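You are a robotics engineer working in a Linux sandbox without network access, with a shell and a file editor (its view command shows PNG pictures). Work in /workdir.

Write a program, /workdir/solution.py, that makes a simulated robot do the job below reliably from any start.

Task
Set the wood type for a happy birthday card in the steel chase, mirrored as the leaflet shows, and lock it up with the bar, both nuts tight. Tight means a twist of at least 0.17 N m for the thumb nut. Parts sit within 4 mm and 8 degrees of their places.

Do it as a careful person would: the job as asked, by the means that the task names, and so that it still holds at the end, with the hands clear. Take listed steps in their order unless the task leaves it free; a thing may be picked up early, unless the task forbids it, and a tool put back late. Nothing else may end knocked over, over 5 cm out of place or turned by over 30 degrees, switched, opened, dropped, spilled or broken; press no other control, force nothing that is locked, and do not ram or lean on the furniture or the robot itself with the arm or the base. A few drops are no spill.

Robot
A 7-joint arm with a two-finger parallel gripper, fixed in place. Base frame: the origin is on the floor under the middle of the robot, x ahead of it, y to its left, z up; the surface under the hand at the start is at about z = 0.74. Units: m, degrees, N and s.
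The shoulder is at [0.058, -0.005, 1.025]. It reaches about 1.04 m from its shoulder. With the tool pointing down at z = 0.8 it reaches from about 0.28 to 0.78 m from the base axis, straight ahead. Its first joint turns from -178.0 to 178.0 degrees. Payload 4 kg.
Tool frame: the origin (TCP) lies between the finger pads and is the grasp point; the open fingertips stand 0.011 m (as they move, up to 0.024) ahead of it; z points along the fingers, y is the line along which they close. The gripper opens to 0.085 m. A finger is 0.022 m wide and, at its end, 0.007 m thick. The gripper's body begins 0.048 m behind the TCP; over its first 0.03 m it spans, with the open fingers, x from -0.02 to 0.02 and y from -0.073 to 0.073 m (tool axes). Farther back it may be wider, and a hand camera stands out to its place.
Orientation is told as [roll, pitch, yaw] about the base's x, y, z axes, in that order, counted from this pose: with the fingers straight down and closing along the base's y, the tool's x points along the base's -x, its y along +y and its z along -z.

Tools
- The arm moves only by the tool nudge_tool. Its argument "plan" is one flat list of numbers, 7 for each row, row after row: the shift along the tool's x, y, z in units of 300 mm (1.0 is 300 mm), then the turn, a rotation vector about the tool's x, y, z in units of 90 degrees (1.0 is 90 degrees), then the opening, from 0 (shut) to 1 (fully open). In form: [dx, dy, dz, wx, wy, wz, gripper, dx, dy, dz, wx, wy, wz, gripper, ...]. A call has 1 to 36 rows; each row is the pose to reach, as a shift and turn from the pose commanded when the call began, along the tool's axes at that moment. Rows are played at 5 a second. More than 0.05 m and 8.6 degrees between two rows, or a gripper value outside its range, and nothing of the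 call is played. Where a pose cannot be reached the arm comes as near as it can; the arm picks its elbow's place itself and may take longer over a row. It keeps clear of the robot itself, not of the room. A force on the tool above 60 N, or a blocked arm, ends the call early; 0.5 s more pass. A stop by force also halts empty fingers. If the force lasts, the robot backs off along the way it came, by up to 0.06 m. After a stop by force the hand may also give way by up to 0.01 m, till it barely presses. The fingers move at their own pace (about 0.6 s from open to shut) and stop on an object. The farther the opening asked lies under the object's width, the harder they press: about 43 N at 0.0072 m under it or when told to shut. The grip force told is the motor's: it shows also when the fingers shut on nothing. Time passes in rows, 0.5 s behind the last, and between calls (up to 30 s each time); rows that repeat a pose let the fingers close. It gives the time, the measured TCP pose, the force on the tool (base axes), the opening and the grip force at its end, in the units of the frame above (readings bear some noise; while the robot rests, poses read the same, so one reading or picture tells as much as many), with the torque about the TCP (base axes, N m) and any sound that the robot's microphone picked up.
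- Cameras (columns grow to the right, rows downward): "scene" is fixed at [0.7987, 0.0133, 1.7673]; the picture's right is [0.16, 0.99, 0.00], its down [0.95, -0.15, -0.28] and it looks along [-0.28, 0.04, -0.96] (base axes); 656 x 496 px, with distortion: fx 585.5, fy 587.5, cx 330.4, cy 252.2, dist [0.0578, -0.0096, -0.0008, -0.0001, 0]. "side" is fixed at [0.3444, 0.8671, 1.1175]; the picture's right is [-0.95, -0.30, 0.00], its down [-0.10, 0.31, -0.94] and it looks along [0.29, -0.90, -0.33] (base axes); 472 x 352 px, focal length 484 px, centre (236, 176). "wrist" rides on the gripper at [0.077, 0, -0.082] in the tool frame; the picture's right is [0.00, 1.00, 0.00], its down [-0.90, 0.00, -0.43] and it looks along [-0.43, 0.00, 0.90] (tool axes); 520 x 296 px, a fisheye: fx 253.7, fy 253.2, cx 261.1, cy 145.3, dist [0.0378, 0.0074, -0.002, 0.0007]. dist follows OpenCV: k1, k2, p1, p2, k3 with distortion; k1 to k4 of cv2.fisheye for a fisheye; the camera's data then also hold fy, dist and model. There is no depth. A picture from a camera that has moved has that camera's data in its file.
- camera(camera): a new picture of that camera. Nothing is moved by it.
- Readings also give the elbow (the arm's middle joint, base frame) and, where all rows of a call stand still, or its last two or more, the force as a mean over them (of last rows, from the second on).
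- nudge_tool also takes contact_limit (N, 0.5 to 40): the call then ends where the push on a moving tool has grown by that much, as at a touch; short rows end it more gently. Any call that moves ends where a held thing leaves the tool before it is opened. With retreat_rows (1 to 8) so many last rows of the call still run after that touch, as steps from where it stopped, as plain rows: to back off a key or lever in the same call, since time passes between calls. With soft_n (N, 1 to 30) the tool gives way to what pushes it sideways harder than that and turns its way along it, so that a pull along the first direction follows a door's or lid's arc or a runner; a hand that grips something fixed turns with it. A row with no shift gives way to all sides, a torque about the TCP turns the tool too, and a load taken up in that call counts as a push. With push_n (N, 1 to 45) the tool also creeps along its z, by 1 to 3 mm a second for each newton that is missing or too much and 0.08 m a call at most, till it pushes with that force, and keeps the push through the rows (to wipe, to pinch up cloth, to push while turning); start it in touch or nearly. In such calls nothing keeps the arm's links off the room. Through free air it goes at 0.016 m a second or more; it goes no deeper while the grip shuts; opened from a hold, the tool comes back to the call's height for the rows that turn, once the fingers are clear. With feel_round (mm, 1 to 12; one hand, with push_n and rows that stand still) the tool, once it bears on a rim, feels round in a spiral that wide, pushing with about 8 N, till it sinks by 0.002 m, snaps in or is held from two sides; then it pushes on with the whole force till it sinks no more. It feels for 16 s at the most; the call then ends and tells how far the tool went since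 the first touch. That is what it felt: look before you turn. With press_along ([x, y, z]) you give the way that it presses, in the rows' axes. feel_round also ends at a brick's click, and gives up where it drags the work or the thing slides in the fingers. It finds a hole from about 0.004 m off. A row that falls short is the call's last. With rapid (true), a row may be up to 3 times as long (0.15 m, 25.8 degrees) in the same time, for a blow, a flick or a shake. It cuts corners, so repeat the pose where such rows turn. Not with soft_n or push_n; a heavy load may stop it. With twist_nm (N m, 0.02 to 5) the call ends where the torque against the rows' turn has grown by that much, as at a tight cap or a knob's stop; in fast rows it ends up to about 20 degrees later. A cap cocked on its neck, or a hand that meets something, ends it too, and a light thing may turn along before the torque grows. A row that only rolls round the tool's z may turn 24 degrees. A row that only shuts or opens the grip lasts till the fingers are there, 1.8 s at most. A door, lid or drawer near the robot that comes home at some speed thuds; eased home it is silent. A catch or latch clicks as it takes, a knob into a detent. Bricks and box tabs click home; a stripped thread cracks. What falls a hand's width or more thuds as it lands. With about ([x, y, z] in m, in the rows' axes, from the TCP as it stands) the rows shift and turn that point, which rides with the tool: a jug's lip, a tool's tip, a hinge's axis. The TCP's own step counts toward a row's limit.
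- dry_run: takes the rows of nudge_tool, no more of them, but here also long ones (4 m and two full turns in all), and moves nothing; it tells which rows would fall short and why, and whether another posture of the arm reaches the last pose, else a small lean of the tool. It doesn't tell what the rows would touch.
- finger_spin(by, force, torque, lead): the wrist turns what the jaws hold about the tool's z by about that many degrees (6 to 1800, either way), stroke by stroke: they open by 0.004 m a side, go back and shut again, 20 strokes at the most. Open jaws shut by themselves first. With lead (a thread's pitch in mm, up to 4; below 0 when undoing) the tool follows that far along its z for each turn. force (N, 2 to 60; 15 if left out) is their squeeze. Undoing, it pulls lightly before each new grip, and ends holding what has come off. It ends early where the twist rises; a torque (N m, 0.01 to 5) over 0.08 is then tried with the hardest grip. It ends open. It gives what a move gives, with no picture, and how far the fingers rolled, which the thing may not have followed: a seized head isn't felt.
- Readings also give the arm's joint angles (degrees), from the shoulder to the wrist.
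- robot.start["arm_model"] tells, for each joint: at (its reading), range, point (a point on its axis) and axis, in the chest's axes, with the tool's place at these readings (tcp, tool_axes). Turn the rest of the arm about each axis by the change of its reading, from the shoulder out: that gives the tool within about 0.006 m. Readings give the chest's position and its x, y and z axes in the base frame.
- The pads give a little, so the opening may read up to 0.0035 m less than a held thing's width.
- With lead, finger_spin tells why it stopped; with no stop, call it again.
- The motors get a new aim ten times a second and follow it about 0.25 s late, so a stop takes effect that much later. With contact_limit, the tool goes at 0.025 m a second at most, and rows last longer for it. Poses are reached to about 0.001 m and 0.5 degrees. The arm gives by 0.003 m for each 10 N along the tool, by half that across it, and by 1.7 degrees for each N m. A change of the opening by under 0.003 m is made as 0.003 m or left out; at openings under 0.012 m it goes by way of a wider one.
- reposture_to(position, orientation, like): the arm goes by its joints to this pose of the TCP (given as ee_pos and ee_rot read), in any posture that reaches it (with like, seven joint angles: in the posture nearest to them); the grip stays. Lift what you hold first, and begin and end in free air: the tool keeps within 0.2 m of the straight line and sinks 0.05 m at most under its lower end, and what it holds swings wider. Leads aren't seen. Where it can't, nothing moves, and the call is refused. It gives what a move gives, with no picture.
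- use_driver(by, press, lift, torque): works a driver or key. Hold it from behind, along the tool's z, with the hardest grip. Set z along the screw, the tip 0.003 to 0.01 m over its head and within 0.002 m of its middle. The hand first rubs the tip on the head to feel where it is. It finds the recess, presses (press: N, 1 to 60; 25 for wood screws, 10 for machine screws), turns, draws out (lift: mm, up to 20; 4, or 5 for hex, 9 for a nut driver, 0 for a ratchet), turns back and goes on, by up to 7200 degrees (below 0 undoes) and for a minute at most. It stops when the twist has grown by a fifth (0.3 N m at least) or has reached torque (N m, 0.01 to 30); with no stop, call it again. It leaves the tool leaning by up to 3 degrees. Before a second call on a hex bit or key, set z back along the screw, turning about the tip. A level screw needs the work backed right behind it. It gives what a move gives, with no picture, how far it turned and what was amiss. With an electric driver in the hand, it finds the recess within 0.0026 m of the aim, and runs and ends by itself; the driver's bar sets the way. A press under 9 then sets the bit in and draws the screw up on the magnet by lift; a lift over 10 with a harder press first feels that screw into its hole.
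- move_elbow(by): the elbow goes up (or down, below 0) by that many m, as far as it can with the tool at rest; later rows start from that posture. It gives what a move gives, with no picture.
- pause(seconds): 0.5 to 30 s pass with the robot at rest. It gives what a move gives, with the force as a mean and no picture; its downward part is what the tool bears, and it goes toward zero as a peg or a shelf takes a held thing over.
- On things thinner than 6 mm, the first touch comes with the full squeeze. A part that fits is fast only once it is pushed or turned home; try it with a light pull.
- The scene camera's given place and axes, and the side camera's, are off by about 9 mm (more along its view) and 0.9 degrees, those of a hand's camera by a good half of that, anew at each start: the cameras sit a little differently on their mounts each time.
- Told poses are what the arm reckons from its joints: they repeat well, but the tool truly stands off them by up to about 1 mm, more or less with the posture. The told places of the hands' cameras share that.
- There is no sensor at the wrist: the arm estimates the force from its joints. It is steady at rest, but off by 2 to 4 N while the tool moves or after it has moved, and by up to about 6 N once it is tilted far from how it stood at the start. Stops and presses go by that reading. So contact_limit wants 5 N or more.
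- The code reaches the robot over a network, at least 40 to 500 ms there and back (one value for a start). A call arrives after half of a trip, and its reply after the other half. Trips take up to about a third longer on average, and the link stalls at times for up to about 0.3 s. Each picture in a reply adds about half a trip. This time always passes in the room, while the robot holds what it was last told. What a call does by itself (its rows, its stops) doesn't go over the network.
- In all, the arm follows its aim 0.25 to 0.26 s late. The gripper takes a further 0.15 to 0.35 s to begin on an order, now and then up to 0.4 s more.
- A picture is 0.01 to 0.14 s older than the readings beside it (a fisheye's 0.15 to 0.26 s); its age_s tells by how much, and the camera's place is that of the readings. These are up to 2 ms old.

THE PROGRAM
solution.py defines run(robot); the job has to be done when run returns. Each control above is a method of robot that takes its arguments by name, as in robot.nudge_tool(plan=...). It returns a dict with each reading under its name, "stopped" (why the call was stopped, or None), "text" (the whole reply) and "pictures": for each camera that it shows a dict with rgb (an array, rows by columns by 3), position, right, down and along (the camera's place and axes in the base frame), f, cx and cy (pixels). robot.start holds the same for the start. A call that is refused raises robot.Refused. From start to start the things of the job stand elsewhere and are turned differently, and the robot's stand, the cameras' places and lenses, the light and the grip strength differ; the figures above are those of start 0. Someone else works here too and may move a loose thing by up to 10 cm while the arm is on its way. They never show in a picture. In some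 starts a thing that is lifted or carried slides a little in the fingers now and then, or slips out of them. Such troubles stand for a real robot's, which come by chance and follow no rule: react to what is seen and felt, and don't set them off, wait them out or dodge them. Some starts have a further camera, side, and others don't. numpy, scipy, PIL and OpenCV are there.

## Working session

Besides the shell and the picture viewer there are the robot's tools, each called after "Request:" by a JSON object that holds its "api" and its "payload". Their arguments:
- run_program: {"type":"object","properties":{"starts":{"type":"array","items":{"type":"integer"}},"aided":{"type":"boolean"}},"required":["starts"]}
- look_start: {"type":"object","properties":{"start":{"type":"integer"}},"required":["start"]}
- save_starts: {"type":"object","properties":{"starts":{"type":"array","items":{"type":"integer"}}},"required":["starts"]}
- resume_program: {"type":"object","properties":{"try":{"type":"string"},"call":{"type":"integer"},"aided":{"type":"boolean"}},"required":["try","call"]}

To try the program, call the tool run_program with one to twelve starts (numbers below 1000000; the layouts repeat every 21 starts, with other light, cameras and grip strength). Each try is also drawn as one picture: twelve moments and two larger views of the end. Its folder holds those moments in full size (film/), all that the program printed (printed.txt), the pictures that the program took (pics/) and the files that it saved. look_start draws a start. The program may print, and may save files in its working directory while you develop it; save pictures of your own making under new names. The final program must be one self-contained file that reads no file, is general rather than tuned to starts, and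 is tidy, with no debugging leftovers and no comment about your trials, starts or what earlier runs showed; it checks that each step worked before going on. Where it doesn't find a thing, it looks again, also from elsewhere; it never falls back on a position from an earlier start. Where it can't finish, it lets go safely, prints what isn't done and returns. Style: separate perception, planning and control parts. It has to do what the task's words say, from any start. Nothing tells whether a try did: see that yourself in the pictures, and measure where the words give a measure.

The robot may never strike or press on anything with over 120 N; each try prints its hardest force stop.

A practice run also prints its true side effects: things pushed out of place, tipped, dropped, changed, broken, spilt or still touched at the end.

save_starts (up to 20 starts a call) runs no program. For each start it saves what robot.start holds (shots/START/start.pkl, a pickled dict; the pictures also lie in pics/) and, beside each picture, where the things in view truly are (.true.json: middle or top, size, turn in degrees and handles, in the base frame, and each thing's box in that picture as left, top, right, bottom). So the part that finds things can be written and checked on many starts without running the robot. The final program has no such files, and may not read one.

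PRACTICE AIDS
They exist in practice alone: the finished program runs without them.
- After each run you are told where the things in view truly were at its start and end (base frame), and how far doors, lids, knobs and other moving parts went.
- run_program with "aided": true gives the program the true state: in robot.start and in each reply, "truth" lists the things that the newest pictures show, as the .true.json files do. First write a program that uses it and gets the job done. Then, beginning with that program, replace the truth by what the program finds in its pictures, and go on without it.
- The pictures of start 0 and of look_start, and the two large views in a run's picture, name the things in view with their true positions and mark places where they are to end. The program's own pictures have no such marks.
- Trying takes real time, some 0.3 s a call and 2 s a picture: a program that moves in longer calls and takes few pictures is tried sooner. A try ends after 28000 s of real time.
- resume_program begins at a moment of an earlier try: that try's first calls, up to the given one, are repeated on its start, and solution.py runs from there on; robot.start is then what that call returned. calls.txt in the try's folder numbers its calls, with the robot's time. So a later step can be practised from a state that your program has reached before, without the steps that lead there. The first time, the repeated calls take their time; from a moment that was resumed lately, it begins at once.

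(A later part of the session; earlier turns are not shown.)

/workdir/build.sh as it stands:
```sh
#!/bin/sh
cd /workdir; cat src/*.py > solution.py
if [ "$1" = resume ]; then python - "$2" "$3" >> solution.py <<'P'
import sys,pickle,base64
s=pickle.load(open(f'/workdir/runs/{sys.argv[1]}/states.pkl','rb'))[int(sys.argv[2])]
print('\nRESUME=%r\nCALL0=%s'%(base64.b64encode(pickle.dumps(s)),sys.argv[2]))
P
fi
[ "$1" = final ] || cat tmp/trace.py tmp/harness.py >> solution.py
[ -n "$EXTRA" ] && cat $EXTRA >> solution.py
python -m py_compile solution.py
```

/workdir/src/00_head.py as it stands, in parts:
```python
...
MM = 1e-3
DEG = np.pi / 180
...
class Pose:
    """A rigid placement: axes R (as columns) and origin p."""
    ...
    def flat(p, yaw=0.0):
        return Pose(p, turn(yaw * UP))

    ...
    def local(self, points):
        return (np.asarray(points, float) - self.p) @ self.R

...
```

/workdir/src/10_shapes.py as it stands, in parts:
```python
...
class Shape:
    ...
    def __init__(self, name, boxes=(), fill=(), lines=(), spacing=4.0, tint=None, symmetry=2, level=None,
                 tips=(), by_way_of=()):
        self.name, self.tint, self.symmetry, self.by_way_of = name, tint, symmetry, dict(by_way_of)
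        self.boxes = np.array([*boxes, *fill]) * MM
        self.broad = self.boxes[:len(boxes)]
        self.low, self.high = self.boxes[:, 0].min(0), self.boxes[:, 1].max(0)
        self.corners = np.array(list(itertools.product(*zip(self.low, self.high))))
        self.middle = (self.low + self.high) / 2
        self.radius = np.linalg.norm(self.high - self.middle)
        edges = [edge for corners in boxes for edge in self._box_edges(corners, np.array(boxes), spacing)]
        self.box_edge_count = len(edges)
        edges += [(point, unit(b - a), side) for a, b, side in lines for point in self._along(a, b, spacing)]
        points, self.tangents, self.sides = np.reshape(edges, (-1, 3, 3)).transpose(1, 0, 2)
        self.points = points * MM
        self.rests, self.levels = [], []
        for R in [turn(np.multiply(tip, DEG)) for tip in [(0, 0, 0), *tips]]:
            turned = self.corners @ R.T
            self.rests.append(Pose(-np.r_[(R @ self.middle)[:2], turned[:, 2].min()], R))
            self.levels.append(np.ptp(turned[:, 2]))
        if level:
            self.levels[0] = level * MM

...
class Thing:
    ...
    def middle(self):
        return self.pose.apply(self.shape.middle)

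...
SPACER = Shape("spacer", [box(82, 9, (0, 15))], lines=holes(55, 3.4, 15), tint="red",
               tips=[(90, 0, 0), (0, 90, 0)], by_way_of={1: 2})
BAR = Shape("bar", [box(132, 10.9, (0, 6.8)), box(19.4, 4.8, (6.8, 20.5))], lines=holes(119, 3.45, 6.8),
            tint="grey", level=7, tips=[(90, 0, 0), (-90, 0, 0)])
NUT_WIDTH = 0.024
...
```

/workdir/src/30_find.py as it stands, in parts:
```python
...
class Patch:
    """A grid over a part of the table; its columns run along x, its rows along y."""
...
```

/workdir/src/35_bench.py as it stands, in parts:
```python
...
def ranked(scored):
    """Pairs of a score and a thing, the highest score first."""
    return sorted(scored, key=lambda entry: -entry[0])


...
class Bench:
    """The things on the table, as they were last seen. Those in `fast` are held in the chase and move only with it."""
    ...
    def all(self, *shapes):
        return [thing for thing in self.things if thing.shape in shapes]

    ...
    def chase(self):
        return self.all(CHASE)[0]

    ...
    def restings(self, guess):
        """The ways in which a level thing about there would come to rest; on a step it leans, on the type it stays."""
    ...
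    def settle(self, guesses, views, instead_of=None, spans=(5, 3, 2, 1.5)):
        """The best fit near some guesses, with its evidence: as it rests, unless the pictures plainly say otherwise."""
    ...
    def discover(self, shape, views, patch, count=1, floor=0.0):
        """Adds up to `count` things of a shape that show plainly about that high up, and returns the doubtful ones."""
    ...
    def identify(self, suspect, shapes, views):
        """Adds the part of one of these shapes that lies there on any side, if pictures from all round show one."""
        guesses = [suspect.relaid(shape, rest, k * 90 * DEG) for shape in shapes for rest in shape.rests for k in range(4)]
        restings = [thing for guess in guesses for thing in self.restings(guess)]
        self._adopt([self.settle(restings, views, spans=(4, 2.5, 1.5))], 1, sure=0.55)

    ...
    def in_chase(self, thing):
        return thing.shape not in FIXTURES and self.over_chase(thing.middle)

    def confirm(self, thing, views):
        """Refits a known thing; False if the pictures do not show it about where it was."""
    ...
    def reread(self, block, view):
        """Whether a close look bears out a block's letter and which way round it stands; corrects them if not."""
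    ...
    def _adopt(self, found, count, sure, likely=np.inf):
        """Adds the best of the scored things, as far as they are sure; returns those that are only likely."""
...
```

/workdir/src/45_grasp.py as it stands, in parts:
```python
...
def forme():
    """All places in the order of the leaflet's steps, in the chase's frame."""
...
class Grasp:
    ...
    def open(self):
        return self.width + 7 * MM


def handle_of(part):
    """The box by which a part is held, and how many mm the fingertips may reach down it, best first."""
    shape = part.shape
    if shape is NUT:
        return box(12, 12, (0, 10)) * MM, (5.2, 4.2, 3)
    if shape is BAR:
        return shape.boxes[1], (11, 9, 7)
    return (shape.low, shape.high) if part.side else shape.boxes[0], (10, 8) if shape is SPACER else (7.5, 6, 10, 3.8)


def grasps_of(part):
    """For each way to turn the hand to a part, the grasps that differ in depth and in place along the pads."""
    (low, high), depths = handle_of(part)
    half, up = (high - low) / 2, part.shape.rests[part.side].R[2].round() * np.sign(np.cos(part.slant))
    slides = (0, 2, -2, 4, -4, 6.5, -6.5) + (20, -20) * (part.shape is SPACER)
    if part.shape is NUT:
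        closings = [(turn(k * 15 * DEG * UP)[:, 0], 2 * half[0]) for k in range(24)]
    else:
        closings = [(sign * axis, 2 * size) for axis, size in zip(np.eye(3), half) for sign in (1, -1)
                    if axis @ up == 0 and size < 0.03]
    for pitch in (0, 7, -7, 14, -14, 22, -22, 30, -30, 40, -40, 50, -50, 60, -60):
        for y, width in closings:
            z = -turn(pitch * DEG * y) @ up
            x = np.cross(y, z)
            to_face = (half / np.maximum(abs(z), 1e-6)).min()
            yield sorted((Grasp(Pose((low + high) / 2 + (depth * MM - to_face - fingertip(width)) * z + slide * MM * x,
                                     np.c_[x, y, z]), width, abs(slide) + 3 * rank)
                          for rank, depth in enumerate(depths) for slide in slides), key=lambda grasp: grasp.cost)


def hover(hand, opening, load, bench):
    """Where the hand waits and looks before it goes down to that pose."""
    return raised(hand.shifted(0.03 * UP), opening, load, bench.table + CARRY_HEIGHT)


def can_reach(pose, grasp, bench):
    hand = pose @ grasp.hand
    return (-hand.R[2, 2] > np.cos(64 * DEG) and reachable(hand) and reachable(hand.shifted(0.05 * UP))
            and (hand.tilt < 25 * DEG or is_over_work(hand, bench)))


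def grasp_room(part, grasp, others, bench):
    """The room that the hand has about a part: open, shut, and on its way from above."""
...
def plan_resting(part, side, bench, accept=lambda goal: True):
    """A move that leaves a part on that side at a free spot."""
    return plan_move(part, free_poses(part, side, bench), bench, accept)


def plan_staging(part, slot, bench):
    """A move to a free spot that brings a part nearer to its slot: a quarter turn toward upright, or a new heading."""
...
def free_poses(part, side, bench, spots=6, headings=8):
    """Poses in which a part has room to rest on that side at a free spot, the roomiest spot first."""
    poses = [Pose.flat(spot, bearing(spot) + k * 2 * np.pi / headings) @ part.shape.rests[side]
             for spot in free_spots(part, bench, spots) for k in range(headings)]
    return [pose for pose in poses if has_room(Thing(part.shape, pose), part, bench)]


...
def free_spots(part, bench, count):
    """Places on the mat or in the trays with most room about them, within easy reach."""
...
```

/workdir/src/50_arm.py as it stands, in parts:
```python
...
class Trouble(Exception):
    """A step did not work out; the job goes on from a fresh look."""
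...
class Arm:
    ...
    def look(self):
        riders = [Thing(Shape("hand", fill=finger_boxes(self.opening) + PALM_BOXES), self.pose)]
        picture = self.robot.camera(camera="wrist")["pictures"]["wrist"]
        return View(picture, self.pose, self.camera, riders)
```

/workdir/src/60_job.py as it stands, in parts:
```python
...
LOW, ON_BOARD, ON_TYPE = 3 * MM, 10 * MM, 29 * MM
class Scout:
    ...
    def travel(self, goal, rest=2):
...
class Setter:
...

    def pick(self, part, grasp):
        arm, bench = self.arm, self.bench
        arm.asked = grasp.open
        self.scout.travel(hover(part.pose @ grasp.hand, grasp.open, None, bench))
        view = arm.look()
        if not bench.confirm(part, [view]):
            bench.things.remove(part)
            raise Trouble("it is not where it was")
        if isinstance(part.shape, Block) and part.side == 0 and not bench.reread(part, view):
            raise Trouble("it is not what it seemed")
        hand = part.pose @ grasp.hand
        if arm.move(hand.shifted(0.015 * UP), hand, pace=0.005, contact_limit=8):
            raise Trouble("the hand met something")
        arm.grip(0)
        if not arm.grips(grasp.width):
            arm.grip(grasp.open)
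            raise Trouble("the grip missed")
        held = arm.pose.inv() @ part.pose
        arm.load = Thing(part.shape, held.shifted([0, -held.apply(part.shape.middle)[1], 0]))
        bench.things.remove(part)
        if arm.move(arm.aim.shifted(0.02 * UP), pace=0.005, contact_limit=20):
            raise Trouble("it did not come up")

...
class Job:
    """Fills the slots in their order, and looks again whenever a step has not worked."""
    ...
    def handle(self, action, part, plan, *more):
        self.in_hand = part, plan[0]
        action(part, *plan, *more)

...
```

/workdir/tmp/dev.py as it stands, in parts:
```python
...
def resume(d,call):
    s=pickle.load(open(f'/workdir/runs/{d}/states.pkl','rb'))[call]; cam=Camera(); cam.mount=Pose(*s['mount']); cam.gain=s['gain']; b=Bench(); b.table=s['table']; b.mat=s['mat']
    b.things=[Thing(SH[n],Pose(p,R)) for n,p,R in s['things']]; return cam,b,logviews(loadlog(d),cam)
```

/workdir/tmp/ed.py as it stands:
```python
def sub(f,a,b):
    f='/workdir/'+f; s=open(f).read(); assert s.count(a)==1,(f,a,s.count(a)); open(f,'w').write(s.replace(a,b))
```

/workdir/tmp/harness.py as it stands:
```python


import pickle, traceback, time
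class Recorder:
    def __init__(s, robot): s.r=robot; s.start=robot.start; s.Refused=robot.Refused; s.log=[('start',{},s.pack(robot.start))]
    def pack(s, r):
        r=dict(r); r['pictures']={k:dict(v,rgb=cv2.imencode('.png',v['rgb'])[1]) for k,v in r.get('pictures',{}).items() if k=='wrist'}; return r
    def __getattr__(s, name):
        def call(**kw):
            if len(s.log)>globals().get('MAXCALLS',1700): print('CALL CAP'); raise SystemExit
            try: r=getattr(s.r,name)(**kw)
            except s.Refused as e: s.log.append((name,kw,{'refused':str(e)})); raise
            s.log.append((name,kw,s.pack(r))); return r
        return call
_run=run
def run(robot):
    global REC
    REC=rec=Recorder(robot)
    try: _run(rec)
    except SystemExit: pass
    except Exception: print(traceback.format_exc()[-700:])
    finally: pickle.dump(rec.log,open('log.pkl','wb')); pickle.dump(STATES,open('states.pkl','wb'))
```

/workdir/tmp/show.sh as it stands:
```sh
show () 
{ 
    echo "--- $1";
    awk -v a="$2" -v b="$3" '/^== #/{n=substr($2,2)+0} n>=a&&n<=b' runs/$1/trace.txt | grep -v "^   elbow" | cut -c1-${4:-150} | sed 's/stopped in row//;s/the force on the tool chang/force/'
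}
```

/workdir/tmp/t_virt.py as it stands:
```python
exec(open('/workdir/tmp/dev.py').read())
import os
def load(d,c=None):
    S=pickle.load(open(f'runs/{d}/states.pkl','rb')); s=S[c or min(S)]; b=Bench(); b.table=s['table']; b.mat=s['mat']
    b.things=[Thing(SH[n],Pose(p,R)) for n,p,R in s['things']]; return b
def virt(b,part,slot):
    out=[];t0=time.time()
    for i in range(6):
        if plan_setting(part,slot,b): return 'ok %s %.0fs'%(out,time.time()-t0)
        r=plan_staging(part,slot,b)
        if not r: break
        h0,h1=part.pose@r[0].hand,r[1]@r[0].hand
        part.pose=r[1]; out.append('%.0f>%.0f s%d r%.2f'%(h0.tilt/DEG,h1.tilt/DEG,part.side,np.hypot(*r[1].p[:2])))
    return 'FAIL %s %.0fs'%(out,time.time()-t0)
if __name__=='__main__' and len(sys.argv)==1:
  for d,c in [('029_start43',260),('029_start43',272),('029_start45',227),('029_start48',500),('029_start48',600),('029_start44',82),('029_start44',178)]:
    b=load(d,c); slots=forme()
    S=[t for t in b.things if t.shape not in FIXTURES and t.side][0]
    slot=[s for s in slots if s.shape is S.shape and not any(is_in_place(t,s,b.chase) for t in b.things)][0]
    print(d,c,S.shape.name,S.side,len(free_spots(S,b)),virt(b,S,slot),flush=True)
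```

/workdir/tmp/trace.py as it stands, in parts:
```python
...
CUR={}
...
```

```bash
cd /workdir && python - <<'E'
exec(open('/workdir/tmp/ed.py').read())
sub('src/10_shapes.py','''        self.corners = np.array(list(itertools.product(*zip(self.low, self.high))))''','''        self.corners = np.array([corner for low, high in self.boxes for corner in itertools.product(*zip(low, high))])''')
sub('src/10_shapes.py','''            tint="grey", level=7, tips=[(90, 0, 0), (-90, 0, 0)])''','''            tint="grey", level=7, tips=[(90, 0, 0), (-90, 0, 0), (114, 0, 0), (-114, 0, 0)], by_way_of={3: 1, 4: 2})''')
E
cat > tmp/t43.py <<'E'
import sys; sys.argv.append('x')
exec(open('/workdir/tmp/t_virt.py').read())
cam,b,V=resume('030_start43',648)
W=[v for v in V if 624<v.call<874]; del V
X=np.array([0.62,0.1,0.755])
T=Thing(BAR,Pose(*pickle.load(open('tmp/bar43.pkl','rb'))))
G=lambda *c:[v for v in W if v.call in c]
_ad=Bench._adopt
def ad(s,found,*a,**k):
    print('    ',[('%.2f'%e,t.side,(t.middle*1e3).round().tolist()) for e,t in ranked(found)[:4] if t]); n=len(s.things); r=_ad(s,found,*a,**k); del s.things[n:]; return r
Bench._adopt=ad
for grp in [(628,630,632),(650,652,654),(680,682,684),(696,698,700),(728,730,732),(752,754,756)]:
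    t0=time.time(); print(grp); D=b.discover(BAR,G(*grp),Patch(X[:2],0.33,3*MM),floor=ON_BOARD); print('  %.0fs'%(time.time()-t0))
    for d in [d for d in D if np.linalg.norm(d.middle-T.middle)<0.03][:1]: print('  identify true'); b.identify(d,[BAR],G(795,797,799,801,803))
    for d in [d for d in D if abs(d.middle[0]-0.472)<0.01][:1]: print('  identify false'); b.identify(d,[BAR],G(634,636,638,640,642))
b.things.append(T); print(virt(b,T,forme()[16]))
E
timeout 500 python -u tmp/t43.py
```

```text
(628, 630, 632)
     [('1.30', 0, [473.0, 81.0, 756.0]), ('1.21', 4, [473.0, 76.0, 758.0]), ('1.09', 1, [589.0, 90.0, 766.0]), ('1.02', 2, [576.0, 91.0, 766.0])]
  8s
  identify false
     [('0.32', 0, [474.0, 83.0, 756.0])]
(650, 652, 654)
     [('1.39', 0, [473.0, 82.0, 756.0]), ('1.07', 4, [470.0, 88.0, 756.0]), ('0.97', 4, [495.0, -191.0, 754.0]), ('0.95', 1, [504.0, -188.0, 761.0])]
  5s
  identify false
     [('0.33', 0, [474.0, 84.0, 756.0])]
(680, 682, 684)
     [('1.04', 0, [471.0, 81.0, 756.0]), ('1.02', 1, [771.0, 123.0, 751.0]), ('1.02', 4, [543.0, 277.0, 739.0]), ('1.01', 3, [525.0, 279.0, 739.0])]
  6s
  identify false
     [('0.41', 0, [472.0, 84.0, 752.0])]
(696, 698, 700)
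     [('1.09', 3, [623.0, 98.0, 749.0]), ('1.08', 3, [755.0, 58.0, 754.0]), ('1.04', 4, [445.0, -30.0, 744.0]), ('1.00', 3, [778.0, 13.0, 734.0])]
  6s
  identify true
     [('0.55', 4, [623.0, 98.0, 749.0])]
  identify false
     [('0.41', 0, [472.0, 78.0, 751.0])]
(728, 730, 732)
     [('1.40', 4, [466.0, 84.0, 734.0]), ('1.40', 4, [467.0, 99.0, 732.0]), ('1.23', 3, [623.0, 98.0, 749.0]), ('1.14', 1, [476.0, 122.0, 742.0])]
  7s
  identify true
     [('0.55', 3, [623.0, 98.0, 749.0])]
  identify false
     [('0.35', 4, [466.0, 83.0, 755.0])]
(752, 754, 756)
     [('1.23', 4, [766.0, 156.0, 752.0]), ('0.99', 3, [780.0, 155.0, 734.0]), ('0.98', 0, [473.0, 83.0, 753.0]), ('0.95', 2, [768.0, 155.0, 741.0])]
  8s
  identify false
     [('0.33', 0, [474.0, 84.0, 756.0])]
FAIL [] 11s
```

```bash
cd /workdir && python - <<'E'
exec(open('/workdir/tmp/ed.py').read())
sub('src/45_grasp.py','''    slides = (0, 2, -2, 4, -4, 6.5, -6.5) + (20, -20) * (part.shape is SPACER)
''','''    farther = {SPACER: (20,), BAR: (8.5, 10.5)}.get(part.shape, ())
    slides = [0] + [sign * slide for slide in (2, 4, 6.5, *farther) for sign in (1, -1)]
''')
sub('src/35_bench.py','''        self._adopt([self.settle(restings, views, spans=(4, 2.5, 1.5))], 1, sure=0.55)''','''        self._adopt([self.settle(restings, views, spans=(4, 2.5, 1.5))], 1, sure=0.48 if suspect.shape is BAR else 0.55)''')
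E
cat > tmp/t43.py <<'E'
import sys; sys.argv.append('x')
exec(open('/workdir/tmp/t_virt.py').read())
b=load('030_start43',648)
T=Thing(BAR,Pose(*pickle.load(open('tmp/bar43.pkl','rb'))))
b.things.append(T); r=plan_staging(T,forme()[16],b); print(r and (r[0].hand.p*1e3,r[0].cost,(T.pose@r[0].hand).tilt/DEG,r[1].p)); print(virt(b,T,forme()[16]))
rng=np.random.default_rng(0)
for d in ['027_start24','027_start25','027_start27','027_start28','027_start34','027_start35']:
    S=pickle.load(open(f'runs/{d}/states.pkl','rb'))
    for k in sorted(S):
        b=load(d,k)
        if sum(b.in_chase(t) for t in b.things)>=16: break
    T=b.all(BAR)[0]; b.things.remove(T); side=rng.integers(1,5)
    p=(T.middle+b.chase.pose.p)/2; g=Thing(BAR,Pose.flat([*p[:2],b.table],T.heading)@BAR.rests[side]); R=b.restings(g)[0]; b.things.append(R)
    print(d,side,R.side,round(R.slant/DEG),virt(b,R,forme()[16]),flush=True)
E
timeout 500 python -u tmp/t43.py
```

```text
None
FAIL [] 17s
027_start24 4 4 5 ok ['14>14 s2 r0.40', '30>60 s0 r0.40'] 9s
027_start25 3 3 27 FAIL [] 4s
027_start27 3 3 10 FAIL [] 22s
027_start28 2 2 0 FAIL [] 19s
027_start34 2 2 0 FAIL [] 16s
027_start35 1 1 18 FAIL [] 18s
```

```bash
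cd /workdir && cat > tmp/t43.py <<'E'
import sys; sys.argv.append('x')
exec(open('/workdir/tmp/t_virt.py').read())
def diag(b,T):
    others=[t for t in b.things if t is not T]; R=[]
    for fam in grasps_of(T):
        if can_reach(T.pose,fam[0],b):
            r,g=max(((grasp_room(T,g,others,b),g) for g in fam),key=lambda x:x[0]); R.append((round(r*1e3,1),round((T.pose@g.hand).tilt/DEG),g.cost))
    print('  ',sorted(R)[::-1][:6],'spots',len(free_spots(T,b,6)),'poses',[len(free_poses(T,s,b)) for s in (0,1,2)])
b=load('030_start43',648)
T=Thing(BAR,Pose(*pickle.load(open('tmp/bar43.pkl','rb')))); b.things.append(T); print(T.foot,b.table); diag(b,T)
rng=np.random.default_rng(0)
for d in ['027_start24','027_start25','027_start27','027_start28','027_start34','027_start35']:
    S=pickle.load(open(f'runs/{d}/states.pkl','rb'))
    for k in sorted(S):
        b=load(d,k)
        if sum(b.in_chase(t) for t in b.things)>=16: break
    T=b.all(BAR)[0]; b.things.remove(T); side=rng.integers(1,5)
    p=(T.middle+b.chase.pose.p)/2; g=Thing(BAR,Pose.flat([*p[:2],b.table],T.heading)@BAR.rests[side]); R=b.restings(g)[0]; b.things.append(R)
    print(d,side,b.chase.pose.local(R.middle)*1e3); diag(b,R)
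E
timeout 500 python -u tmp/t43.py
```

```text
0.7402855901473231 0.7399996164492707
   [(np.float64(-0.7), 6, 16.5), (np.float64(-1.8), 2, 14.5), (np.float64(-2.1), 24, 10), (np.float64(-2.3), 16, 13.5), (np.float64(-2.6), 17, 12.5), (np.float64(-2.6), 10, 9.5)] spots 6 poses [44, 44, 44]
027_start24 4 [-55.34  95.76  14.43]
   [(np.float64(-0.0), 14, 16.5), (np.float64(0.0), 7, 16.5), (np.float64(-0.7), 3, 16.5), (np.float64(-0.8), 21, 16.5), (np.float64(-2.2), 35, 10), (np.float64(-2.3), 28, 14.5)] spots 6 poses [48, 48, 48]
027_start25 3 [70.59 92.27 16.83]
   [(np.float64(-3.3), 29, 14.5), (np.float64(-3.3), 21, 10.5), (np.float64(-3.3), 11, 10.5), (np.float64(-3.6), 2, 13.5), (np.float64(-3.7), 10, 10.5)] spots 6 poses [32, 34, 34]
027_start27 3 [ 6.91 89.94 14.29]
   [(np.float64(-1.3), 16, 16.5), (np.float64(-1.5), 8, 14.5), (np.float64(-1.8), 1, 12.5), (np.float64(-2.3), 14, 10), (np.float64(-2.3), 7, 12.5), (np.float64(-2.6), 21, 10)] spots 6 poses [44, 46, 46]
027_start28 2 [-2.55 87.7  10.97]
   [(np.float64(-0.9), 50, 16.5), (np.float64(-1.0), 7, 12.5), (np.float64(-1.0), 0, 12.5), (np.float64(-1.2), 14, 10), (np.float64(-1.2), 7, 10), (np.float64(-1.4), 14, 9.5)] spots 6 poses [48, 48, 48]
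027_start34 2 [-124.11  -13.07   17.14]
   [(np.float64(-0.7), 14, 14.5), (np.float64(-0.7), 7, 14.5), (np.float64(-0.8), 0, 14.5), (np.float64(-0.9), 22, 13.5), (np.float64(-1.3), 50, 16.5), (np.float64(-1.4), 7, 12.5)] spots 6 poses [40, 42, 42]
027_start35 1 [ 9.33 88.7  15.04]
   [(np.float64(-0.6), 25, 12.5), (np.float64(-0.7), 48, 16.5), (np.float64(-0.7), 11, 16.5), (np.float64(-0.8), 40, 16.5), (np.float64(-0.8), 18, 16.5), (np.float64(-0.9), 4, 16.5)] spots 6 poses [32, 35, 35]
```

```bash
cd /workdir && python - <<'E'
exec(open('/workdir/tmp/ed.py').read())
sub('src/45_grasp.py','''(11, 9, 7)''','''(11, 9, 7, 5)''')
E
cat > tmp/t43.py <<'E'
import sys; sys.argv.append('x')
exec(open('/workdir/tmp/t_virt.py').read())
b=load('030_start43',648)
T=Thing(BAR,Pose(*pickle.load(open('tmp/bar43.pkl','rb'))))
b.things.append(T); r=plan_staging(T,forme()[16],b); print(r and (r[0].hand.p*1e3,r[0].cost,(T.pose@r[0].hand).tilt/DEG,r[1].p)); print(virt(b,T,forme()[16]))
rng=np.random.default_rng(0)
for d in ['027_start24','027_start25','027_start27','027_start28','027_start34','027_start35']:
    S=pickle.load(open(f'runs/{d}/states.pkl','rb'))
    for k in sorted(S):
        b=load(d,k)
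        if sum(b.in_chase(t) for t in b.things)>=16: break
    T=b.all(BAR)[0]; b.things.remove(T); side=rng.integers(1,5)
    p=(T.middle+b.chase.pose.p)/2; g=Thing(BAR,Pose.flat([*p[:2],b.table],T.heading)@BAR.rests[side]); R=b.restings(g)[0]; b.things.append(R)
    print(d,side,R.side,round(R.slant/DEG),virt(b,R,forme()[16]),flush=True)
E
timeout 500 python -u tmp/t43.py; echo "MAXCALLS=330" > tmp/x_cap.py; EXTRA=tmp/x_cap.py ./build.sh resume 030_start45 773
```

```text
(array([ 0.  , 25.39, 14.71]), 19.5, np.float64(1.7421515849158833), array([0.36, 0.32, 0.75]))
ok ['2>22 s1 r0.48', '30>60 s0 r0.40'] 10s
027_start24 4 4 5 ok ['28>0 s2 r0.40', '30>60 s0 r0.40'] 9s
027_start25 3 3 27 FAIL [] 5s
027_start27 3 3 10 ok ['1>14 s1 r0.41', '0>0 s1 r0.41', '30>60 s0 r0.41'] 13s
027_start28 2 2 0 ok ['50>40 s0 r0.43'] 2s
027_start34 2 2 0 ok ['50>40 s0 r0.47'] 1s
027_start35 1 1 18 ok ['18>0 s1 r0.52', '30>60 s0 r0.52'] 2s
```

Request:
{"api": "resume_program", "payload": {"try": "030_start45", "call": 773, "aided": true}}

```text
start 45: the program ran to its end; ended at 1597 s after 223 calls; force stops 0; side effects: none; picture: runs/032_start45/film.png
truly, at the start (base frame, m): type chase middle [0.592, -0.04, 0.751], turned -92.0 degrees; daisy block middle [0.65, 0.277, 0.757], turned -87.0 degrees; letter h block middle [0.59, 0.173, 0.757], turned -89.0 degrees; letter a block middle [0.65, 0.225, 0.757], turned -92.0 degrees; letter p block middle [0.59, 0.277, 0.757], turned -93.0 degrees; letter p block middle [0.647, -0.391, 0.757], turned 17.0 degrees; letter y block middle [0.641, 0.181, 0.757], turned -138.0 degrees; daisy block middle [0.65, -0.273, 0.757], turned -90.0 degrees; letter b block middle [0.59, -0.377, 0.757], turned -92.0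 degrees; letter i block middle [0.71, 0.173, 0.757], turned -91.0 degrees; letter r block middle [0.57, -0.258, 0.757], turned 168.0 degrees; letter t block middle [0.71, 0.225, 0.757], turned -93.0 degrees; letter h block middle [0.65, -0.325, 0.757], turned -88.0 degrees; letter d block middle [0.59, 0.225, 0.757], turned -91.0 degrees; letter a block middle [0.578, -0.333, 0.757], turned 170.0 degrees; letter y block middle [0.71, -0.273, 0.757], turned -91.0 degrees
truly, at the end (base frame, m): type chase middle [0.592, -0.04, 0.751], turned -91.0 degrees; daisy block middle [0.627, 0.028, 0.758], turned -91.0 degrees; letter h block middle [0.624, -0.084, 0.758], turned -91.0 degrees; letter a block middle [0.624, -0.062, 0.758], turned -91.0 degrees; letter p block middle [0.625, -0.018, 0.758], turned -92.0 degrees; letter p block middle [0.625, -0.04, 0.758], turned -92.0 degrees; letter y block middle [0.574, 0.033, 0.758], turned -92.0 degrees; daisy block middle [0.623, -0.109, 0.758], turned 89.0 degrees; letter b block middle [0.571, -0.11, 0.758], turned -92.0 degrees; letter i block middle [0.571, -0.092, 0.758], turned -92.0 degrees; letter r block middle [0.572, -0.075, 0.758], turned -91.0 degrees; letter t block middle [0.572, -0.053, 0.758], turned -92.0 degrees; letter h block middle [0.573, -0.032, 0.758], turned -92.0 degrees; letter d block middle [0.573, -0.01, 0.758], turned -92.0 degrees; letter a block middle [0.574, 0.011, 0.758], turned -92.0 degrees; letter y block middle [0.626, 0.003, 0.758], turned -91.0 degrees
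#840 the right nut trouble: it does not take the thread
The type is set and locked up, and both nuts are tight.
```

```bash
cd /workdir; grep -v elbow runs/032_start45/trace.txt | cut -c1-140 | sed -n 6,62p
```

```text
== #809 t1316 the right nut
   confirm nut True 0.73 moved -0.4 -0.0 0.0 0.0 -0.0 0.0 slot -84.3 72.5 16.4 -0.0 0.0 -88.7
   #814 picked at 615.9 -75.1 774.4 side 0 slant 0 w 24.0 open 24.1 grasp 0.0 0.0 29.1 tilt 0 j -15.9 48.1 -15.0 78.6 13.6 55.2 87.9
   in hand: ('0.2 0.1 0.2 -0.0 0.3 -0.0', '0.79')
   chase True 0.88 -0.3 0.4 -0.0 -0.0 0.0 0.0
   #817 move  at 0.3 0.7 12.5 0.1 0.2 59.9 F -0.1 -0.1 0.3
   #818 move  at -0.2 0.6 -0.1 0.2 0.1 59.9 F -1.6 -0.6 1.7
   in hand: ('0.0 -0.0 0.1 -0.0 0.2 0.0', '0.78')
   chase True 0.89 0.4 -0.1 -0.0 -0.0 0.0 -0.1
   #821 move  at -0.3 0.0 12.8 -0.2 -0.3 59.9 F 0.3 1.4 -0.3
   #822 move  at 0.3 -0.1 -0.2 -0.2 -0.3 59.9 F 0.6 1.2 2.5
   in hand: ('0.0 -0.1 0.1 -0.0 0.4 -0.0', '0.87')
   confirm nut True 0.80 moved 0.5 0.4 0.0 0.0 -0.0 -0.0 
  !! TROUBLE #840 it does not take the thread
  recover #840 
   missing []
   chase True 0.68 -0.5 -0.2 -0.0 0.0 -0.0 -0.0
== #853 t1394 the right nut
   confirm nut True 0.80 moved 0.4 -0.1 -0.0 0.0 -0.0 -0.0 
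   #858 picked at 466.1 -104.2 745.3 side 0 slant 0 w 24.0 open 24.1 grasp 0.0 0.0 29.1 tilt 0 j 9.6 39.9 35.0 112.1 -35.5 38.9 63.2
   in hand: ('-0.1 -0.0 0.2 0.0 0.5 0.0', '0.77')
   chase True 0.91 -1.0 0.9 -0.0 -0.0 0.0 0.6
   #861 move  at -0.1 0.3 13.4 0.1 -0.1 60.1 F -1.5 0.7 0.1
   #862 move STOP stopped in row 5: the force on the tool chang at -0.2 0.1 6.0 0.1 -0.0 60.1 F -3.4 1.8 -0.5
   chase True 0.92 1.4 -1.0 -0.0 -0.0 0.0 -0.5
   confirm nut True 0.73 moved -0.1 0.4 -0.0 0.0 -0.0 0.0 slot -0.4 -0.1 6.0 0.0 -0.0 60.0
== #865 t1414 the right nut
   chase True 0.78 0.2 0.1 0.0 -0.0 -0.0 -0.2
   #867 gauge True 0.0 0.0 5.8 0.72
   chase True 0.79 -0.2 0.1 -0.0 0.0 0.0 -0.3
   #875 gauge True 0.0 0.1 4.9 0.78
   chase True 0.76 0.2 -0.5 0.0 -0.0 -0.0 0.3
   #883 gauge True 0.1 -0.0 4.3 0.75
   chase True 0.74 -0.3 0.6 0.0 0.0 -0.0 0.1
   #891 gauge True 0.2 -0.1 3.1 0.76
   chase True 0.72 0.4 -0.3 -0.0 0.0 0.0 -0.4
   #899 gauge True 0.1 0.2 2.7 0.78
   chase True 0.76 0.2 0.8 -0.0 0.0 -0.0 0.3
   #907 gauge True -0.0 -0.1 2.1 0.75
   chase True 0.74 -0.4 0.2 0.0 -0.0 -0.0 0.0
   #915 gauge True 0.1 -0.1 1.3 0.75
   chase True 0.74 0.5 -1.4 -0.0 -0.0 0.0 -0.2
   #923 gauge True 0.0 0.1 0.8 0.70
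   twist felt 0 turned 260 drops  grip 34.5
   chase True 0.79 -0.5 0.0 -0.0 0.0 0.0 0.3
   #961 gauge True 0.1 -0.1 0.1 0.72
   twist felt 3 turned 114 drops 0.01 0.21 0.33 0.28 grip 34.9
   chase True 0.87 -0.3 0.5 -0.0 -0.0 -0.0 -0.0
```

```bash
cd /workdir && python - <<'E'
exec(open('/workdir/tmp/ed.py').read())
sub('src/60_job.py','''    def pick(self, part, grasp):
        arm, bench = self.arm, self.bench
        arm.asked = grasp.open
        self.scout.travel(hover(part.pose @ grasp.hand, grasp.open, None, bench))
        view = arm.look()
        if not bench.confirm(part, [view]):
            bench.things.remove(part)
            raise Trouble("it is not where it was")
        if isinstance(part.shape, Block) and part.side == 0 and not bench.reread(part, view):
            raise Trouble("it is not what it seemed")
        hand = part.pose @ grasp.hand
''','''    def approach(self, part, grasp):
        """Brings the open hand over a part and makes sure of it, if need be with a second look from aside."""
        arm, bench = self.arm, self.bench
        arm.asked = grasp.open
        for aside in (0, 0.05):
            self.scout.travel(hover(part.pose @ grasp.hand @ Pose([-aside, 0, 0]), grasp.open, None, bench))
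            view = arm.look()
            if bench.confirm(part, [view]):
                break
        else:
            bench.things.remove(part)
            raise Trouble("it is not where it was")
        if isinstance(part.shape, Block) and part.side == 0 and not bench.reread(part, view):
            raise Trouble("it is not what it seemed")
        if aside:
            self.scout.travel(hover(part.pose @ grasp.hand, grasp.open, None, bench))

    def pick(self, part, grasp):
        arm, bench = self.arm, self.bench
        self.approach(part, grasp)
        hand = part.pose @ grasp.hand
''')
E
cat > tmp/x_tip.py <<'E'

_fill2=Job.fill
TIPPED=set()
def fill2(self,slot):
    if slot.shape in (SPACER,BAR) and slot not in TIPPED:
        TIPPED.add(slot); CUR['job']=self; CUR['slot']=slot
        part=self.bench.all(slot.shape)[0]
        for side in ([1] if slot.shape is SPACER else [1,3]):
            plan=plan_resting(part,side,self.bench) or plan_resting(part,side+1,self.bench) if slot.shape is BAR else None
            if slot.shape is SPACER:
                for s2 in (2,1):
                    plan=plan_resting(part,s2,self.bench)
                    if plan: self.handle(self.setter.shift,part,plan)
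                    print('TIP',s2,bool(plan))
            else:
                if plan: self.handle(self.setter.shift,part,plan)
                print('TIP',side,bool(plan))
        self.bench.things.remove(part); raise Trouble('test tip')
    return _fill2(self,slot)
Job.fill=fill2
E
EXTRA=tmp/x_tip.py ./build.sh
```

```text
(no output)
```

Request:
{"api": "run_program", "payload": {"starts": [51,53,60,61], "aided": true}}

```text
start 51: the program ran to its end; ended at 2544 s after 1172 calls; force stops 0; side effects: none; picture: runs/033_start51/film.png
truly, at the start (base frame, m): type chase middle [0.517, -0.03, 0.751], turned -42.0 degrees; daisy block middle [0.65, 0.277, 0.757], turned -87.0 degrees; letter h block middle [0.59, 0.173, 0.757], turned -89.0 degrees; letter a block middle [0.65, 0.225, 0.757], turned -92.0 degrees; letter p block middle [0.59, 0.277, 0.757], turned -93.0 degrees; letter p block middle [0.715, -0.38, 0.757], turned -46.0 degrees; letter y block middle [0.65, 0.173, 0.757], turned -90.0 degrees; daisy block middle [0.648, -0.297, 0.757], turned -79.0 degrees; letter b block middle [0.641, -0.42, 0.757], turned 110.0 degrees; letter i block middle [0.774, 0.177, 0.746], turned 178.0 degrees; letter r block middle [0.59, -0.309, 0.757], turned -78.0 degrees; letter t block middle [0.71, 0.225, 0.757], turned -93.0 degrees; letter h block middle [0.659, -0.348, 0.757], turned -77.0 degrees; letter d block middle [0.59, 0.225, 0.757], turned -91.0 degrees; letter a block middle [0.6, -0.36, 0.757], turned -76.0 degrees; letter y block middle [0.707, -0.285, 0.757], turned -80.0 degrees
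truly, at the end (base frame, m): type chase middle [0.517, -0.03, 0.751], turned -42.0 degrees; daisy block middle [0.489, 0.042, 0.758], turned -42.0 degrees; letter h block middle [0.571, -0.033, 0.758], turned -42.0 degrees; letter a block middle [0.467, -0.01, 0.758], turned -42.0 degrees; letter p block middle [0.539, -0.004, 0.758], turned -42.0 degrees; letter p block middle [0.523, 0.01, 0.758], turned -42.0 degrees; letter y block middle [0.45, 0.004, 0.758], turned -42.0 degrees; daisy block middle [0.59, -0.05, 0.758], turned -42.0 degrees; letter b block middle [0.557, -0.091, 0.758], turned -42.0 degrees; letter i block middle [0.544, -0.079, 0.758], turned -43.0 degrees; letter r block middle [0.531, -0.068, 0.758], turned -42.0 degrees; letter t block middle [0.514, -0.054, 0.758], turned -42.0 degrees; letter h block middle [0.498, -0.04, 0.758], turned -42.0 degrees; letter d block middle [0.483, -0.024, 0.758], turned -42.0 degrees; letter a block middle [0.555, -0.019, 0.758], turned -42.0 degrees; letter y block middle [0.508, 0.025, 0.758], turned -42.0 degrees
#81 staged spacer
TIP 2 True
TIP 1 False
#112 the spacer trouble: stopped in row 7: the held thing left the tool; the commande
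#294 T in the bottom row trouble: it is not where it was
#361 staged I
#372 I in the bottom row trouble: it did not stay as it was put down
#423 staged I
#470 staged bar
TIP 1 True
#482 staged bar
TIP 3 True
#696 the bar trouble: the grip missed
#950 staged bar
#969 staged bar
#988 the bar trouble: it did not stay as it was put down
#1062 staged nut
#1068 the bar trouble: the hand has no room
#1081 the bar trouble: the hand has no room
#1094 the bar trouble: the hand has no room
#1156 the bar trouble: the hand has no room
#1169 the bar trouble: the hand has no room
Stopped (the hand has no room). Not done: the bar, the left nut, the right nut.

start 53: the program ran to its end; ended at 1398 s after 863 calls; force stops 0; side effects: none; picture: runs/033_start53/film.png
truly, at the start (base frame, m): type chase middle [0.524, 0.145, 0.751], turned 10.0 degrees; daisy block middle [0.65, 0.427, 0.757], turned -87.0 degrees; letter h block middle [0.59, 0.323, 0.757], turned -89.0 degrees; letter a block middle [0.65, 0.375, 0.757], turned -92.0 degrees; letter p block middle [0.59, 0.427, 0.757], turned -93.0 degrees; letter p block middle [0.716, -0.235, 0.757], turned -109.0 degrees; letter y block middle [0.538, 0.278, 0.752], turned -156.0 degrees; daisy block middle [0.65, -0.123, 0.757], turned -90.0 degrees; letter b block middle [0.575, -0.224, 0.757], turned -107.0 degrees; letter i block middle [0.642, 0.254, 0.746], turned -146.0 degrees; letter r block middle [0.573, -0.15, 0.757], turned -16.0 degrees; letter t block middle [0.71, 0.375, 0.757], turned -93.0 degrees; letter h block middle [0.623, -0.17, 0.757], turned -136.0 degrees; letter d block middle [0.729, 0.326, 0.757], turned 160.0 degrees; letter a block middle [0.628, -0.062, 0.752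], turned -86.0 degrees; letter y block middle [0.728, -0.111, 0.757], turned -155.0 degrees
truly, at the end (base frame, m): type chase middle [0.524, 0.145, 0.751], turned 10.0 degrees; daisy block middle [0.45, 0.166, 0.758], turned -170.0 degrees; letter h block middle [0.559, 0.186, 0.758], turned 10.0 degrees; letter a block middle [0.538, 0.182, 0.758], turned 10.0 degrees; letter p block middle [0.496, 0.174, 0.758], turned 10.0 degrees; letter p block middle [0.517, 0.178, 0.758], turned 10.0 degrees; letter y block middle [0.456, 0.114, 0.758], turned 10.0 degrees; daisy block middle [0.584, 0.19, 0.758], turned 10.0 degrees; letter b block middle [0.596, 0.139, 0.758], turned 10.0 degrees; letter i block middle [0.579, 0.136, 0.758], turned -170.0 degrees; letter r block middle [0.562, 0.133, 0.758], turned 10.0 degrees; letter t block middle [0.541, 0.129, 0.758], turned 10.0 degrees; letter h block middle [0.52, 0.125, 0.758], turned 10.0 degrees; letter d block middle [0.499, 0.122, 0.758], turned 10.0 degrees; letter a block middle [0.478, 0.118, 0.758], turned 10.0 degrees; letter y block middle [0.475, 0.17, 0.758], turned 10.0 degrees
#75 staged spacer
TIP 2 True
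#86 staged spacer
TIP 1 True
#106 staged spacer
#117 staged spacer
#129 staged spacer
#340 staged I
#389 staged bar
TIP 1 True
#402 staged bar
TIP 3 True
#438 staged bar
#456 staged bar
#467 the bar trouble: it did not come up
The type is set and locked up, and both nuts are tight.

start 60: the program ran to its end; ended at 1254 s after 756 calls; force stops 0; side effects: none; picture: runs/033_start60/film.png
truly, at the start (base frame, m): type chase middle [0.708, -0.056, 0.751], turned 82.0 degrees; daisy block middle [0.65, -0.377, 0.757], turned 93.0 degrees; letter h block middle [0.71, -0.273, 0.757], turned 91.0 degrees; letter a block middle [0.65, -0.325, 0.757], turned 88.0 degrees; letter p block middle [0.71, -0.377, 0.757], turned 87.0 degrees; letter p block middle [0.632, 0.278, 0.757], turned 95.0 degrees; letter y block middle [0.65, -0.273, 0.757], turned 90.0 degrees; daisy block middle [0.647, 0.175, 0.757], turned 98.0 degrees; letter b block middle [0.691, 0.286, 0.757], turned 96.0 degrees; letter i block middle [0.59, -0.273, 0.757], turned 89.0 degrees; letter r block middle [0.652, 0.214, 0.757], turned -79.0 degrees; letter t block middle [0.59, -0.325, 0.757], turned 87.0 degrees; letter h block middle [0.555, 0.272, 0.757], turned -143.0 degrees; letter d block middle [0.71, -0.325, 0.757], turned 89.0 degrees; letter a block middle [0.699, 0.235, 0.757], turned 101.0 degrees; letter y block middle [0.57, 0.153, 0.757], turned -7.0 degrees
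truly, at the end (base frame, m): type chase middle [0.708, -0.056, 0.751], turned 82.0 degrees; daisy block middle [0.665, -0.12, 0.758], turned -98.0 degrees; letter h block middle [0.681, -0.01, 0.758], turned -98.0 degrees; letter a block middle [0.678, -0.031, 0.758], turned 82.0 degrees; letter p block middle [0.672, -0.074, 0.758], turned 82.0 degrees; letter p block middle [0.675, -0.052, 0.758], turned 82.0 degrees; letter y block middle [0.718, -0.13, 0.758], turned 82.0 degrees; daisy block middle [0.684, 0.015, 0.758], turned 82.0 degrees; letter b block middle [0.737, 0.011, 0.758], turned 83.0 degrees; letter i block middle [0.734, -0.007, 0.758], turned -98.0 degrees; letter r block middle [0.732, -0.024, 0.758], turned 82.0 degrees; letter t block middle [0.73, -0.045, 0.758], turned 82.0 degrees; letter h block middle [0.727, -0.066, 0.758], turned -98.0 degrees; letter d block middle [0.724, -0.088, 0.758], turned 82.0 degrees; letter a block middle [0.72, -0.109, 0.758], turned 82.0 degrees; letter y block middle [0.669, -0.095, 0.758], turned 82.0 degrees
#67 staged spacer
TIP 2 True
#90 staged spacer
#96 the spacer trouble: it is not where it was
#351 staged bar
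TIP 1 True
TIP 3 False
#383 staged bar
#398 the bar trouble: it has slid too far in the fingers
The type is set and locked up, and both nuts are tight.

start 61: the program ran to its end; ended at 1432 s after 849 calls; force stops 0; side effects: none; picture: runs/033_start61/film.png
truly, at the start (base frame, m): type chase middle [0.494, 0.057, 0.751], turned 76.0 degrees; daisy block middle [0.6, 0.377, 0.757], turned -87.0 degrees; letter h block middle [0.54, 0.273, 0.757], turned -89.0 degrees; letter a block middle [0.6, 0.325, 0.757], turned -92.0 degrees; letter p block middle [0.54, 0.377, 0.757], turned -93.0 degrees; letter p block middle [0.676, -0.277, 0.757], turned 149.0 degrees; letter y block middle [0.6, 0.273, 0.757], turned -90.0 degrees; daisy block middle [0.6, -0.173, 0.757], turned -90.0 degrees; letter b block middle [0.54, -0.277, 0.757], turned -92.0 degrees; letter i block middle [0.66, 0.273, 0.757], turned -91.0 degrees; letter r block middle [0.54, -0.173, 0.757], turned -89.0 degrees; letter t block middle [0.656, 0.314, 0.757], turned 158.0 degrees; letter h block middle [0.601, -0.283, 0.757], turned 83.0 degrees; letter d block middle [0.54, 0.325, 0.757], turned -91.0 degrees; letter a block middle [0.54, -0.225, 0.757], turned -87.0 degrees; letter y block middle [0.66, -0.173, 0.757], turned -91.0 degrees
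truly, at the end (base frame, m): type chase middle [0.494, 0.057, 0.751], turned 76.0 degrees; daisy block middle [0.445, -0.001, 0.758], turned 76.0 degrees; letter h block middle [0.472, 0.106, 0.758], turned 76.0 degrees; letter a block middle [0.466, 0.085, 0.758], turned 76.0 degrees; letter p block middle [0.456, 0.043, 0.758], turned 76.0 degrees; letter p block middle [0.461, 0.064, 0.758], turned 76.0 degrees; letter y block middle [0.451, 0.023, 0.758], turned 76.0 degrees; daisy block middle [0.477, 0.13, 0.758], turned -104.0 degrees; letter b block middle [0.529, 0.121, 0.758], turned 76.0 degrees; letter i block middle [0.525, 0.104, 0.758], turned 76.0 degrees; letter r block middle [0.521, 0.087, 0.758], turned 76.0 degrees; letter t block middle [0.516, 0.066, 0.758], turned 76.0 degrees; letter h block middle [0.511, 0.045, 0.758], turned -104.0 degrees; letter d block middle [0.506, 0.025, 0.758], turned 76.0 degrees; letter a block middle [0.501, 0.004, 0.758], turned 76.0 degrees; letter y block middle [0.496, -0.017, 0.758], turned 76.0 degrees
#66 staged spacer
TIP 2 True
#77 staged spacer
TIP 1 True
#96 staged spacer
#108 staged spacer
#120 staged spacer
#323 R in the bottom row trouble: stopped in row 8: the held thing left the tool; the commande
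#352 staged R
#414 staged bar
TIP 1 True
#425 staged bar
TIP 3 True
#452 staged bar
#470 staged bar
The type is set and locked up, and both nuts are tight.
```

```bash
cd /workdir; . tmp/show.sh; show 033_start51 458 1070 150 | grep -v "chase True\|doubt \[\]$" | grep -v "^   adopt \[\] " | cut -c1-135 | awk '!/examined.*-> \[\]/ || (++n<=7)' | head -75
```

```text
--- 033_start51
== #549 t1165 the bar
   examined bar 488.3 -81.8 732.0 5 -> []
   examined bar 733.2 158.6 753.1 5 -> []
   examined bar 605.1 125.2 754.6 5 -> []
   suspects E [(3, '721.5 132.2 765.3'), (3, '696.8 79.4 760.6')]
   examined E 721.5 132.2 765.3 5 -> []
   examined E 696.8 79.4 760.6 5 -> []
   suspects E [(5, '564.2 -76.9 780.2'), (3, '576.5 -28.4 785.6'), (3, '593.3 -44.4 785.6')]
   examined E 564.2 -76.9 780.2 5 -> []
   examined E 576.5 -28.4 785.6 5 -> []
   adopt [('bar', 4, '11', '812.5 -83.8 756.9')] ['1.49', '1.42', '1.28', '1.22', '1.20', '1.20'] doubt ['bar', 'bar', 'bar', 'bar', 'b
   suspects E [(1, '770.0 77.8 750.1'), (5, '474.4 91.1 758.4'), (3, '729.7 147.5 765.4')]
   suspects E [(5, '466.5 23.0 780.2'), (5, '568.1 -66.9 780.2')]
== #688 t1479 the bar
   confirm bar False 0.25 moved 0.0 0.0 0.0 0.0 0.0 0.0 
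   confirm bar True 0.58 moved 0.8 4.8 0.0 0.0 -0.1 -0.3 
  !! TROUBLE #696 the grip missed
  recover #696 
   confirm bar False 0.11 moved 0.0 0.0 0.0 0.0 0.0 0.0 
   review dropped ['bar']
   suspects E [(1, '839.9 90.6 736.4'), (1, '842.7 -179.8 757.1'), (1, '839.3 111.1 736.9')]
   suspects E [(1, '848.5 5.6 779.3')]
   missing ['bar', 'E']
== #813 t1738 the bar
   suspects E [(3, '545.0 5.8 786.3')]
   suspects E [(3, '566.8 -19.3 764.5'), (3, '548.9 0.5 769.8')]
   adopt [('E', 0, '0', '709.8 277.7 756.1')] ['0.76', '0.57', '0.53', '0.48', '0.37'] doubt ['I']
   examined bar 360.7 -270.3 747.5 5 -> [('bar', 3)]
== #939 t2060 the bar
   confirm bar True 0.52 moved 0.2 0.8 -0.0 -0.0 -0.0 -0.0 
   #944 picked at 359.7 -269.9 748.1 side 3 slant 0 w 38.8 open 40.0 grasp 0.0 22.8 18.8 tilt 76 j -38.2 37.6 19.7 113.5 -35.8 38.6 -47
   in hand: ('0.1 0.2 -0.2 -0.1 -0.3 0.2', '0.68')
   confirm bar True 0.50 moved 0.1 -0.5 -0.0 -0.0 -0.0 0.1 
== #956 t2093 the bar
   confirm bar True 0.75 moved -0.1 0.3 -0.0 -0.1 0.1 0.0 
   #962 picked at 360.1 -270.2 750.9 side 1 slant 0 w 38.8 open 40.0 grasp 0.0 16.8 20.2 tilt 90 j -52.7 36.5 -13.3 113.6 15.8 31.5 76.
   in hand: ('-0.5 0.1 0.9 0.0 -0.7 -0.0', '0.75')
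   confirm bar True 0.47 moved 0.7 -0.7 -0.0 0.0 -0.0 -0.1 
== #975 t2136 the bar
   confirm bar True 0.50 moved -0.4 1.1 -0.1 -0.0 0.0 -0.1 
   #981 picked at 360.3 -269.6 750.8 side 1 slant 0 w 38.8 open 40.0 grasp 0.0 15.4 30.0 tilt 60 j -14.4 43.4 6.6 108.0 32.6 45.9 40.9
   in hand: ('-0.3 0.0 0.4 0.1 -0.3 0.0', '0.57')
   confirm bar False 0.31 moved 0.0 0.0 0.0 0.0 0.0 0.0 
  !! TROUBLE #988 it did not stay as it was put down
  recover #988 afresh
   confirm tray True 0.81 moved -0.3 0.1 -0.2 -0.1 0.0 0.0 
   confirm board True 0.57 moved -0.2 0.4 -0.1 -0.0 -0.0 0.0 
   confirm tray True 0.80 moved 0.0 0.3 -0.1 -0.1 -0.0 -0.0 
   adopt [('bar', 4, '7', '834.0 -82.8 732.7')] ['1.67', '1.54', '1.17', '1.07', '0.96', '0.96'] doubt ['bar', 'bar', 'bar', 'bar']
known chase leaflet spacer * Y P P A H * Y A D H T R I B tray tray board bar nut nut E L | missing [] table 739.6
   missing []
== #1050 t2289 the bar
   confirm nut True 0.65 moved -0.3 -0.2 -0.0 0.0 -0.0 0.0 
   #1056 picked at 706.6 -163.4 750.4 side 0 slant 0 w 24.0 open 24.8 grasp 0.0 0.0 29.1 tilt 0 j -18.9 63.5 -13.1 48.1 12.4 69.3 98.6
   in hand: ('0.1 -0.1 0.2 -0.0 0.6 0.0', '0.75')
   confirm nut True 0.69 moved 0.7 -0.0 -0.0 0.0 -0.0 -0.0 
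== #1068 t2329 the bar
  !! TROUBLE #1068 the hand has no room
  recover #1068 
   missing []
```

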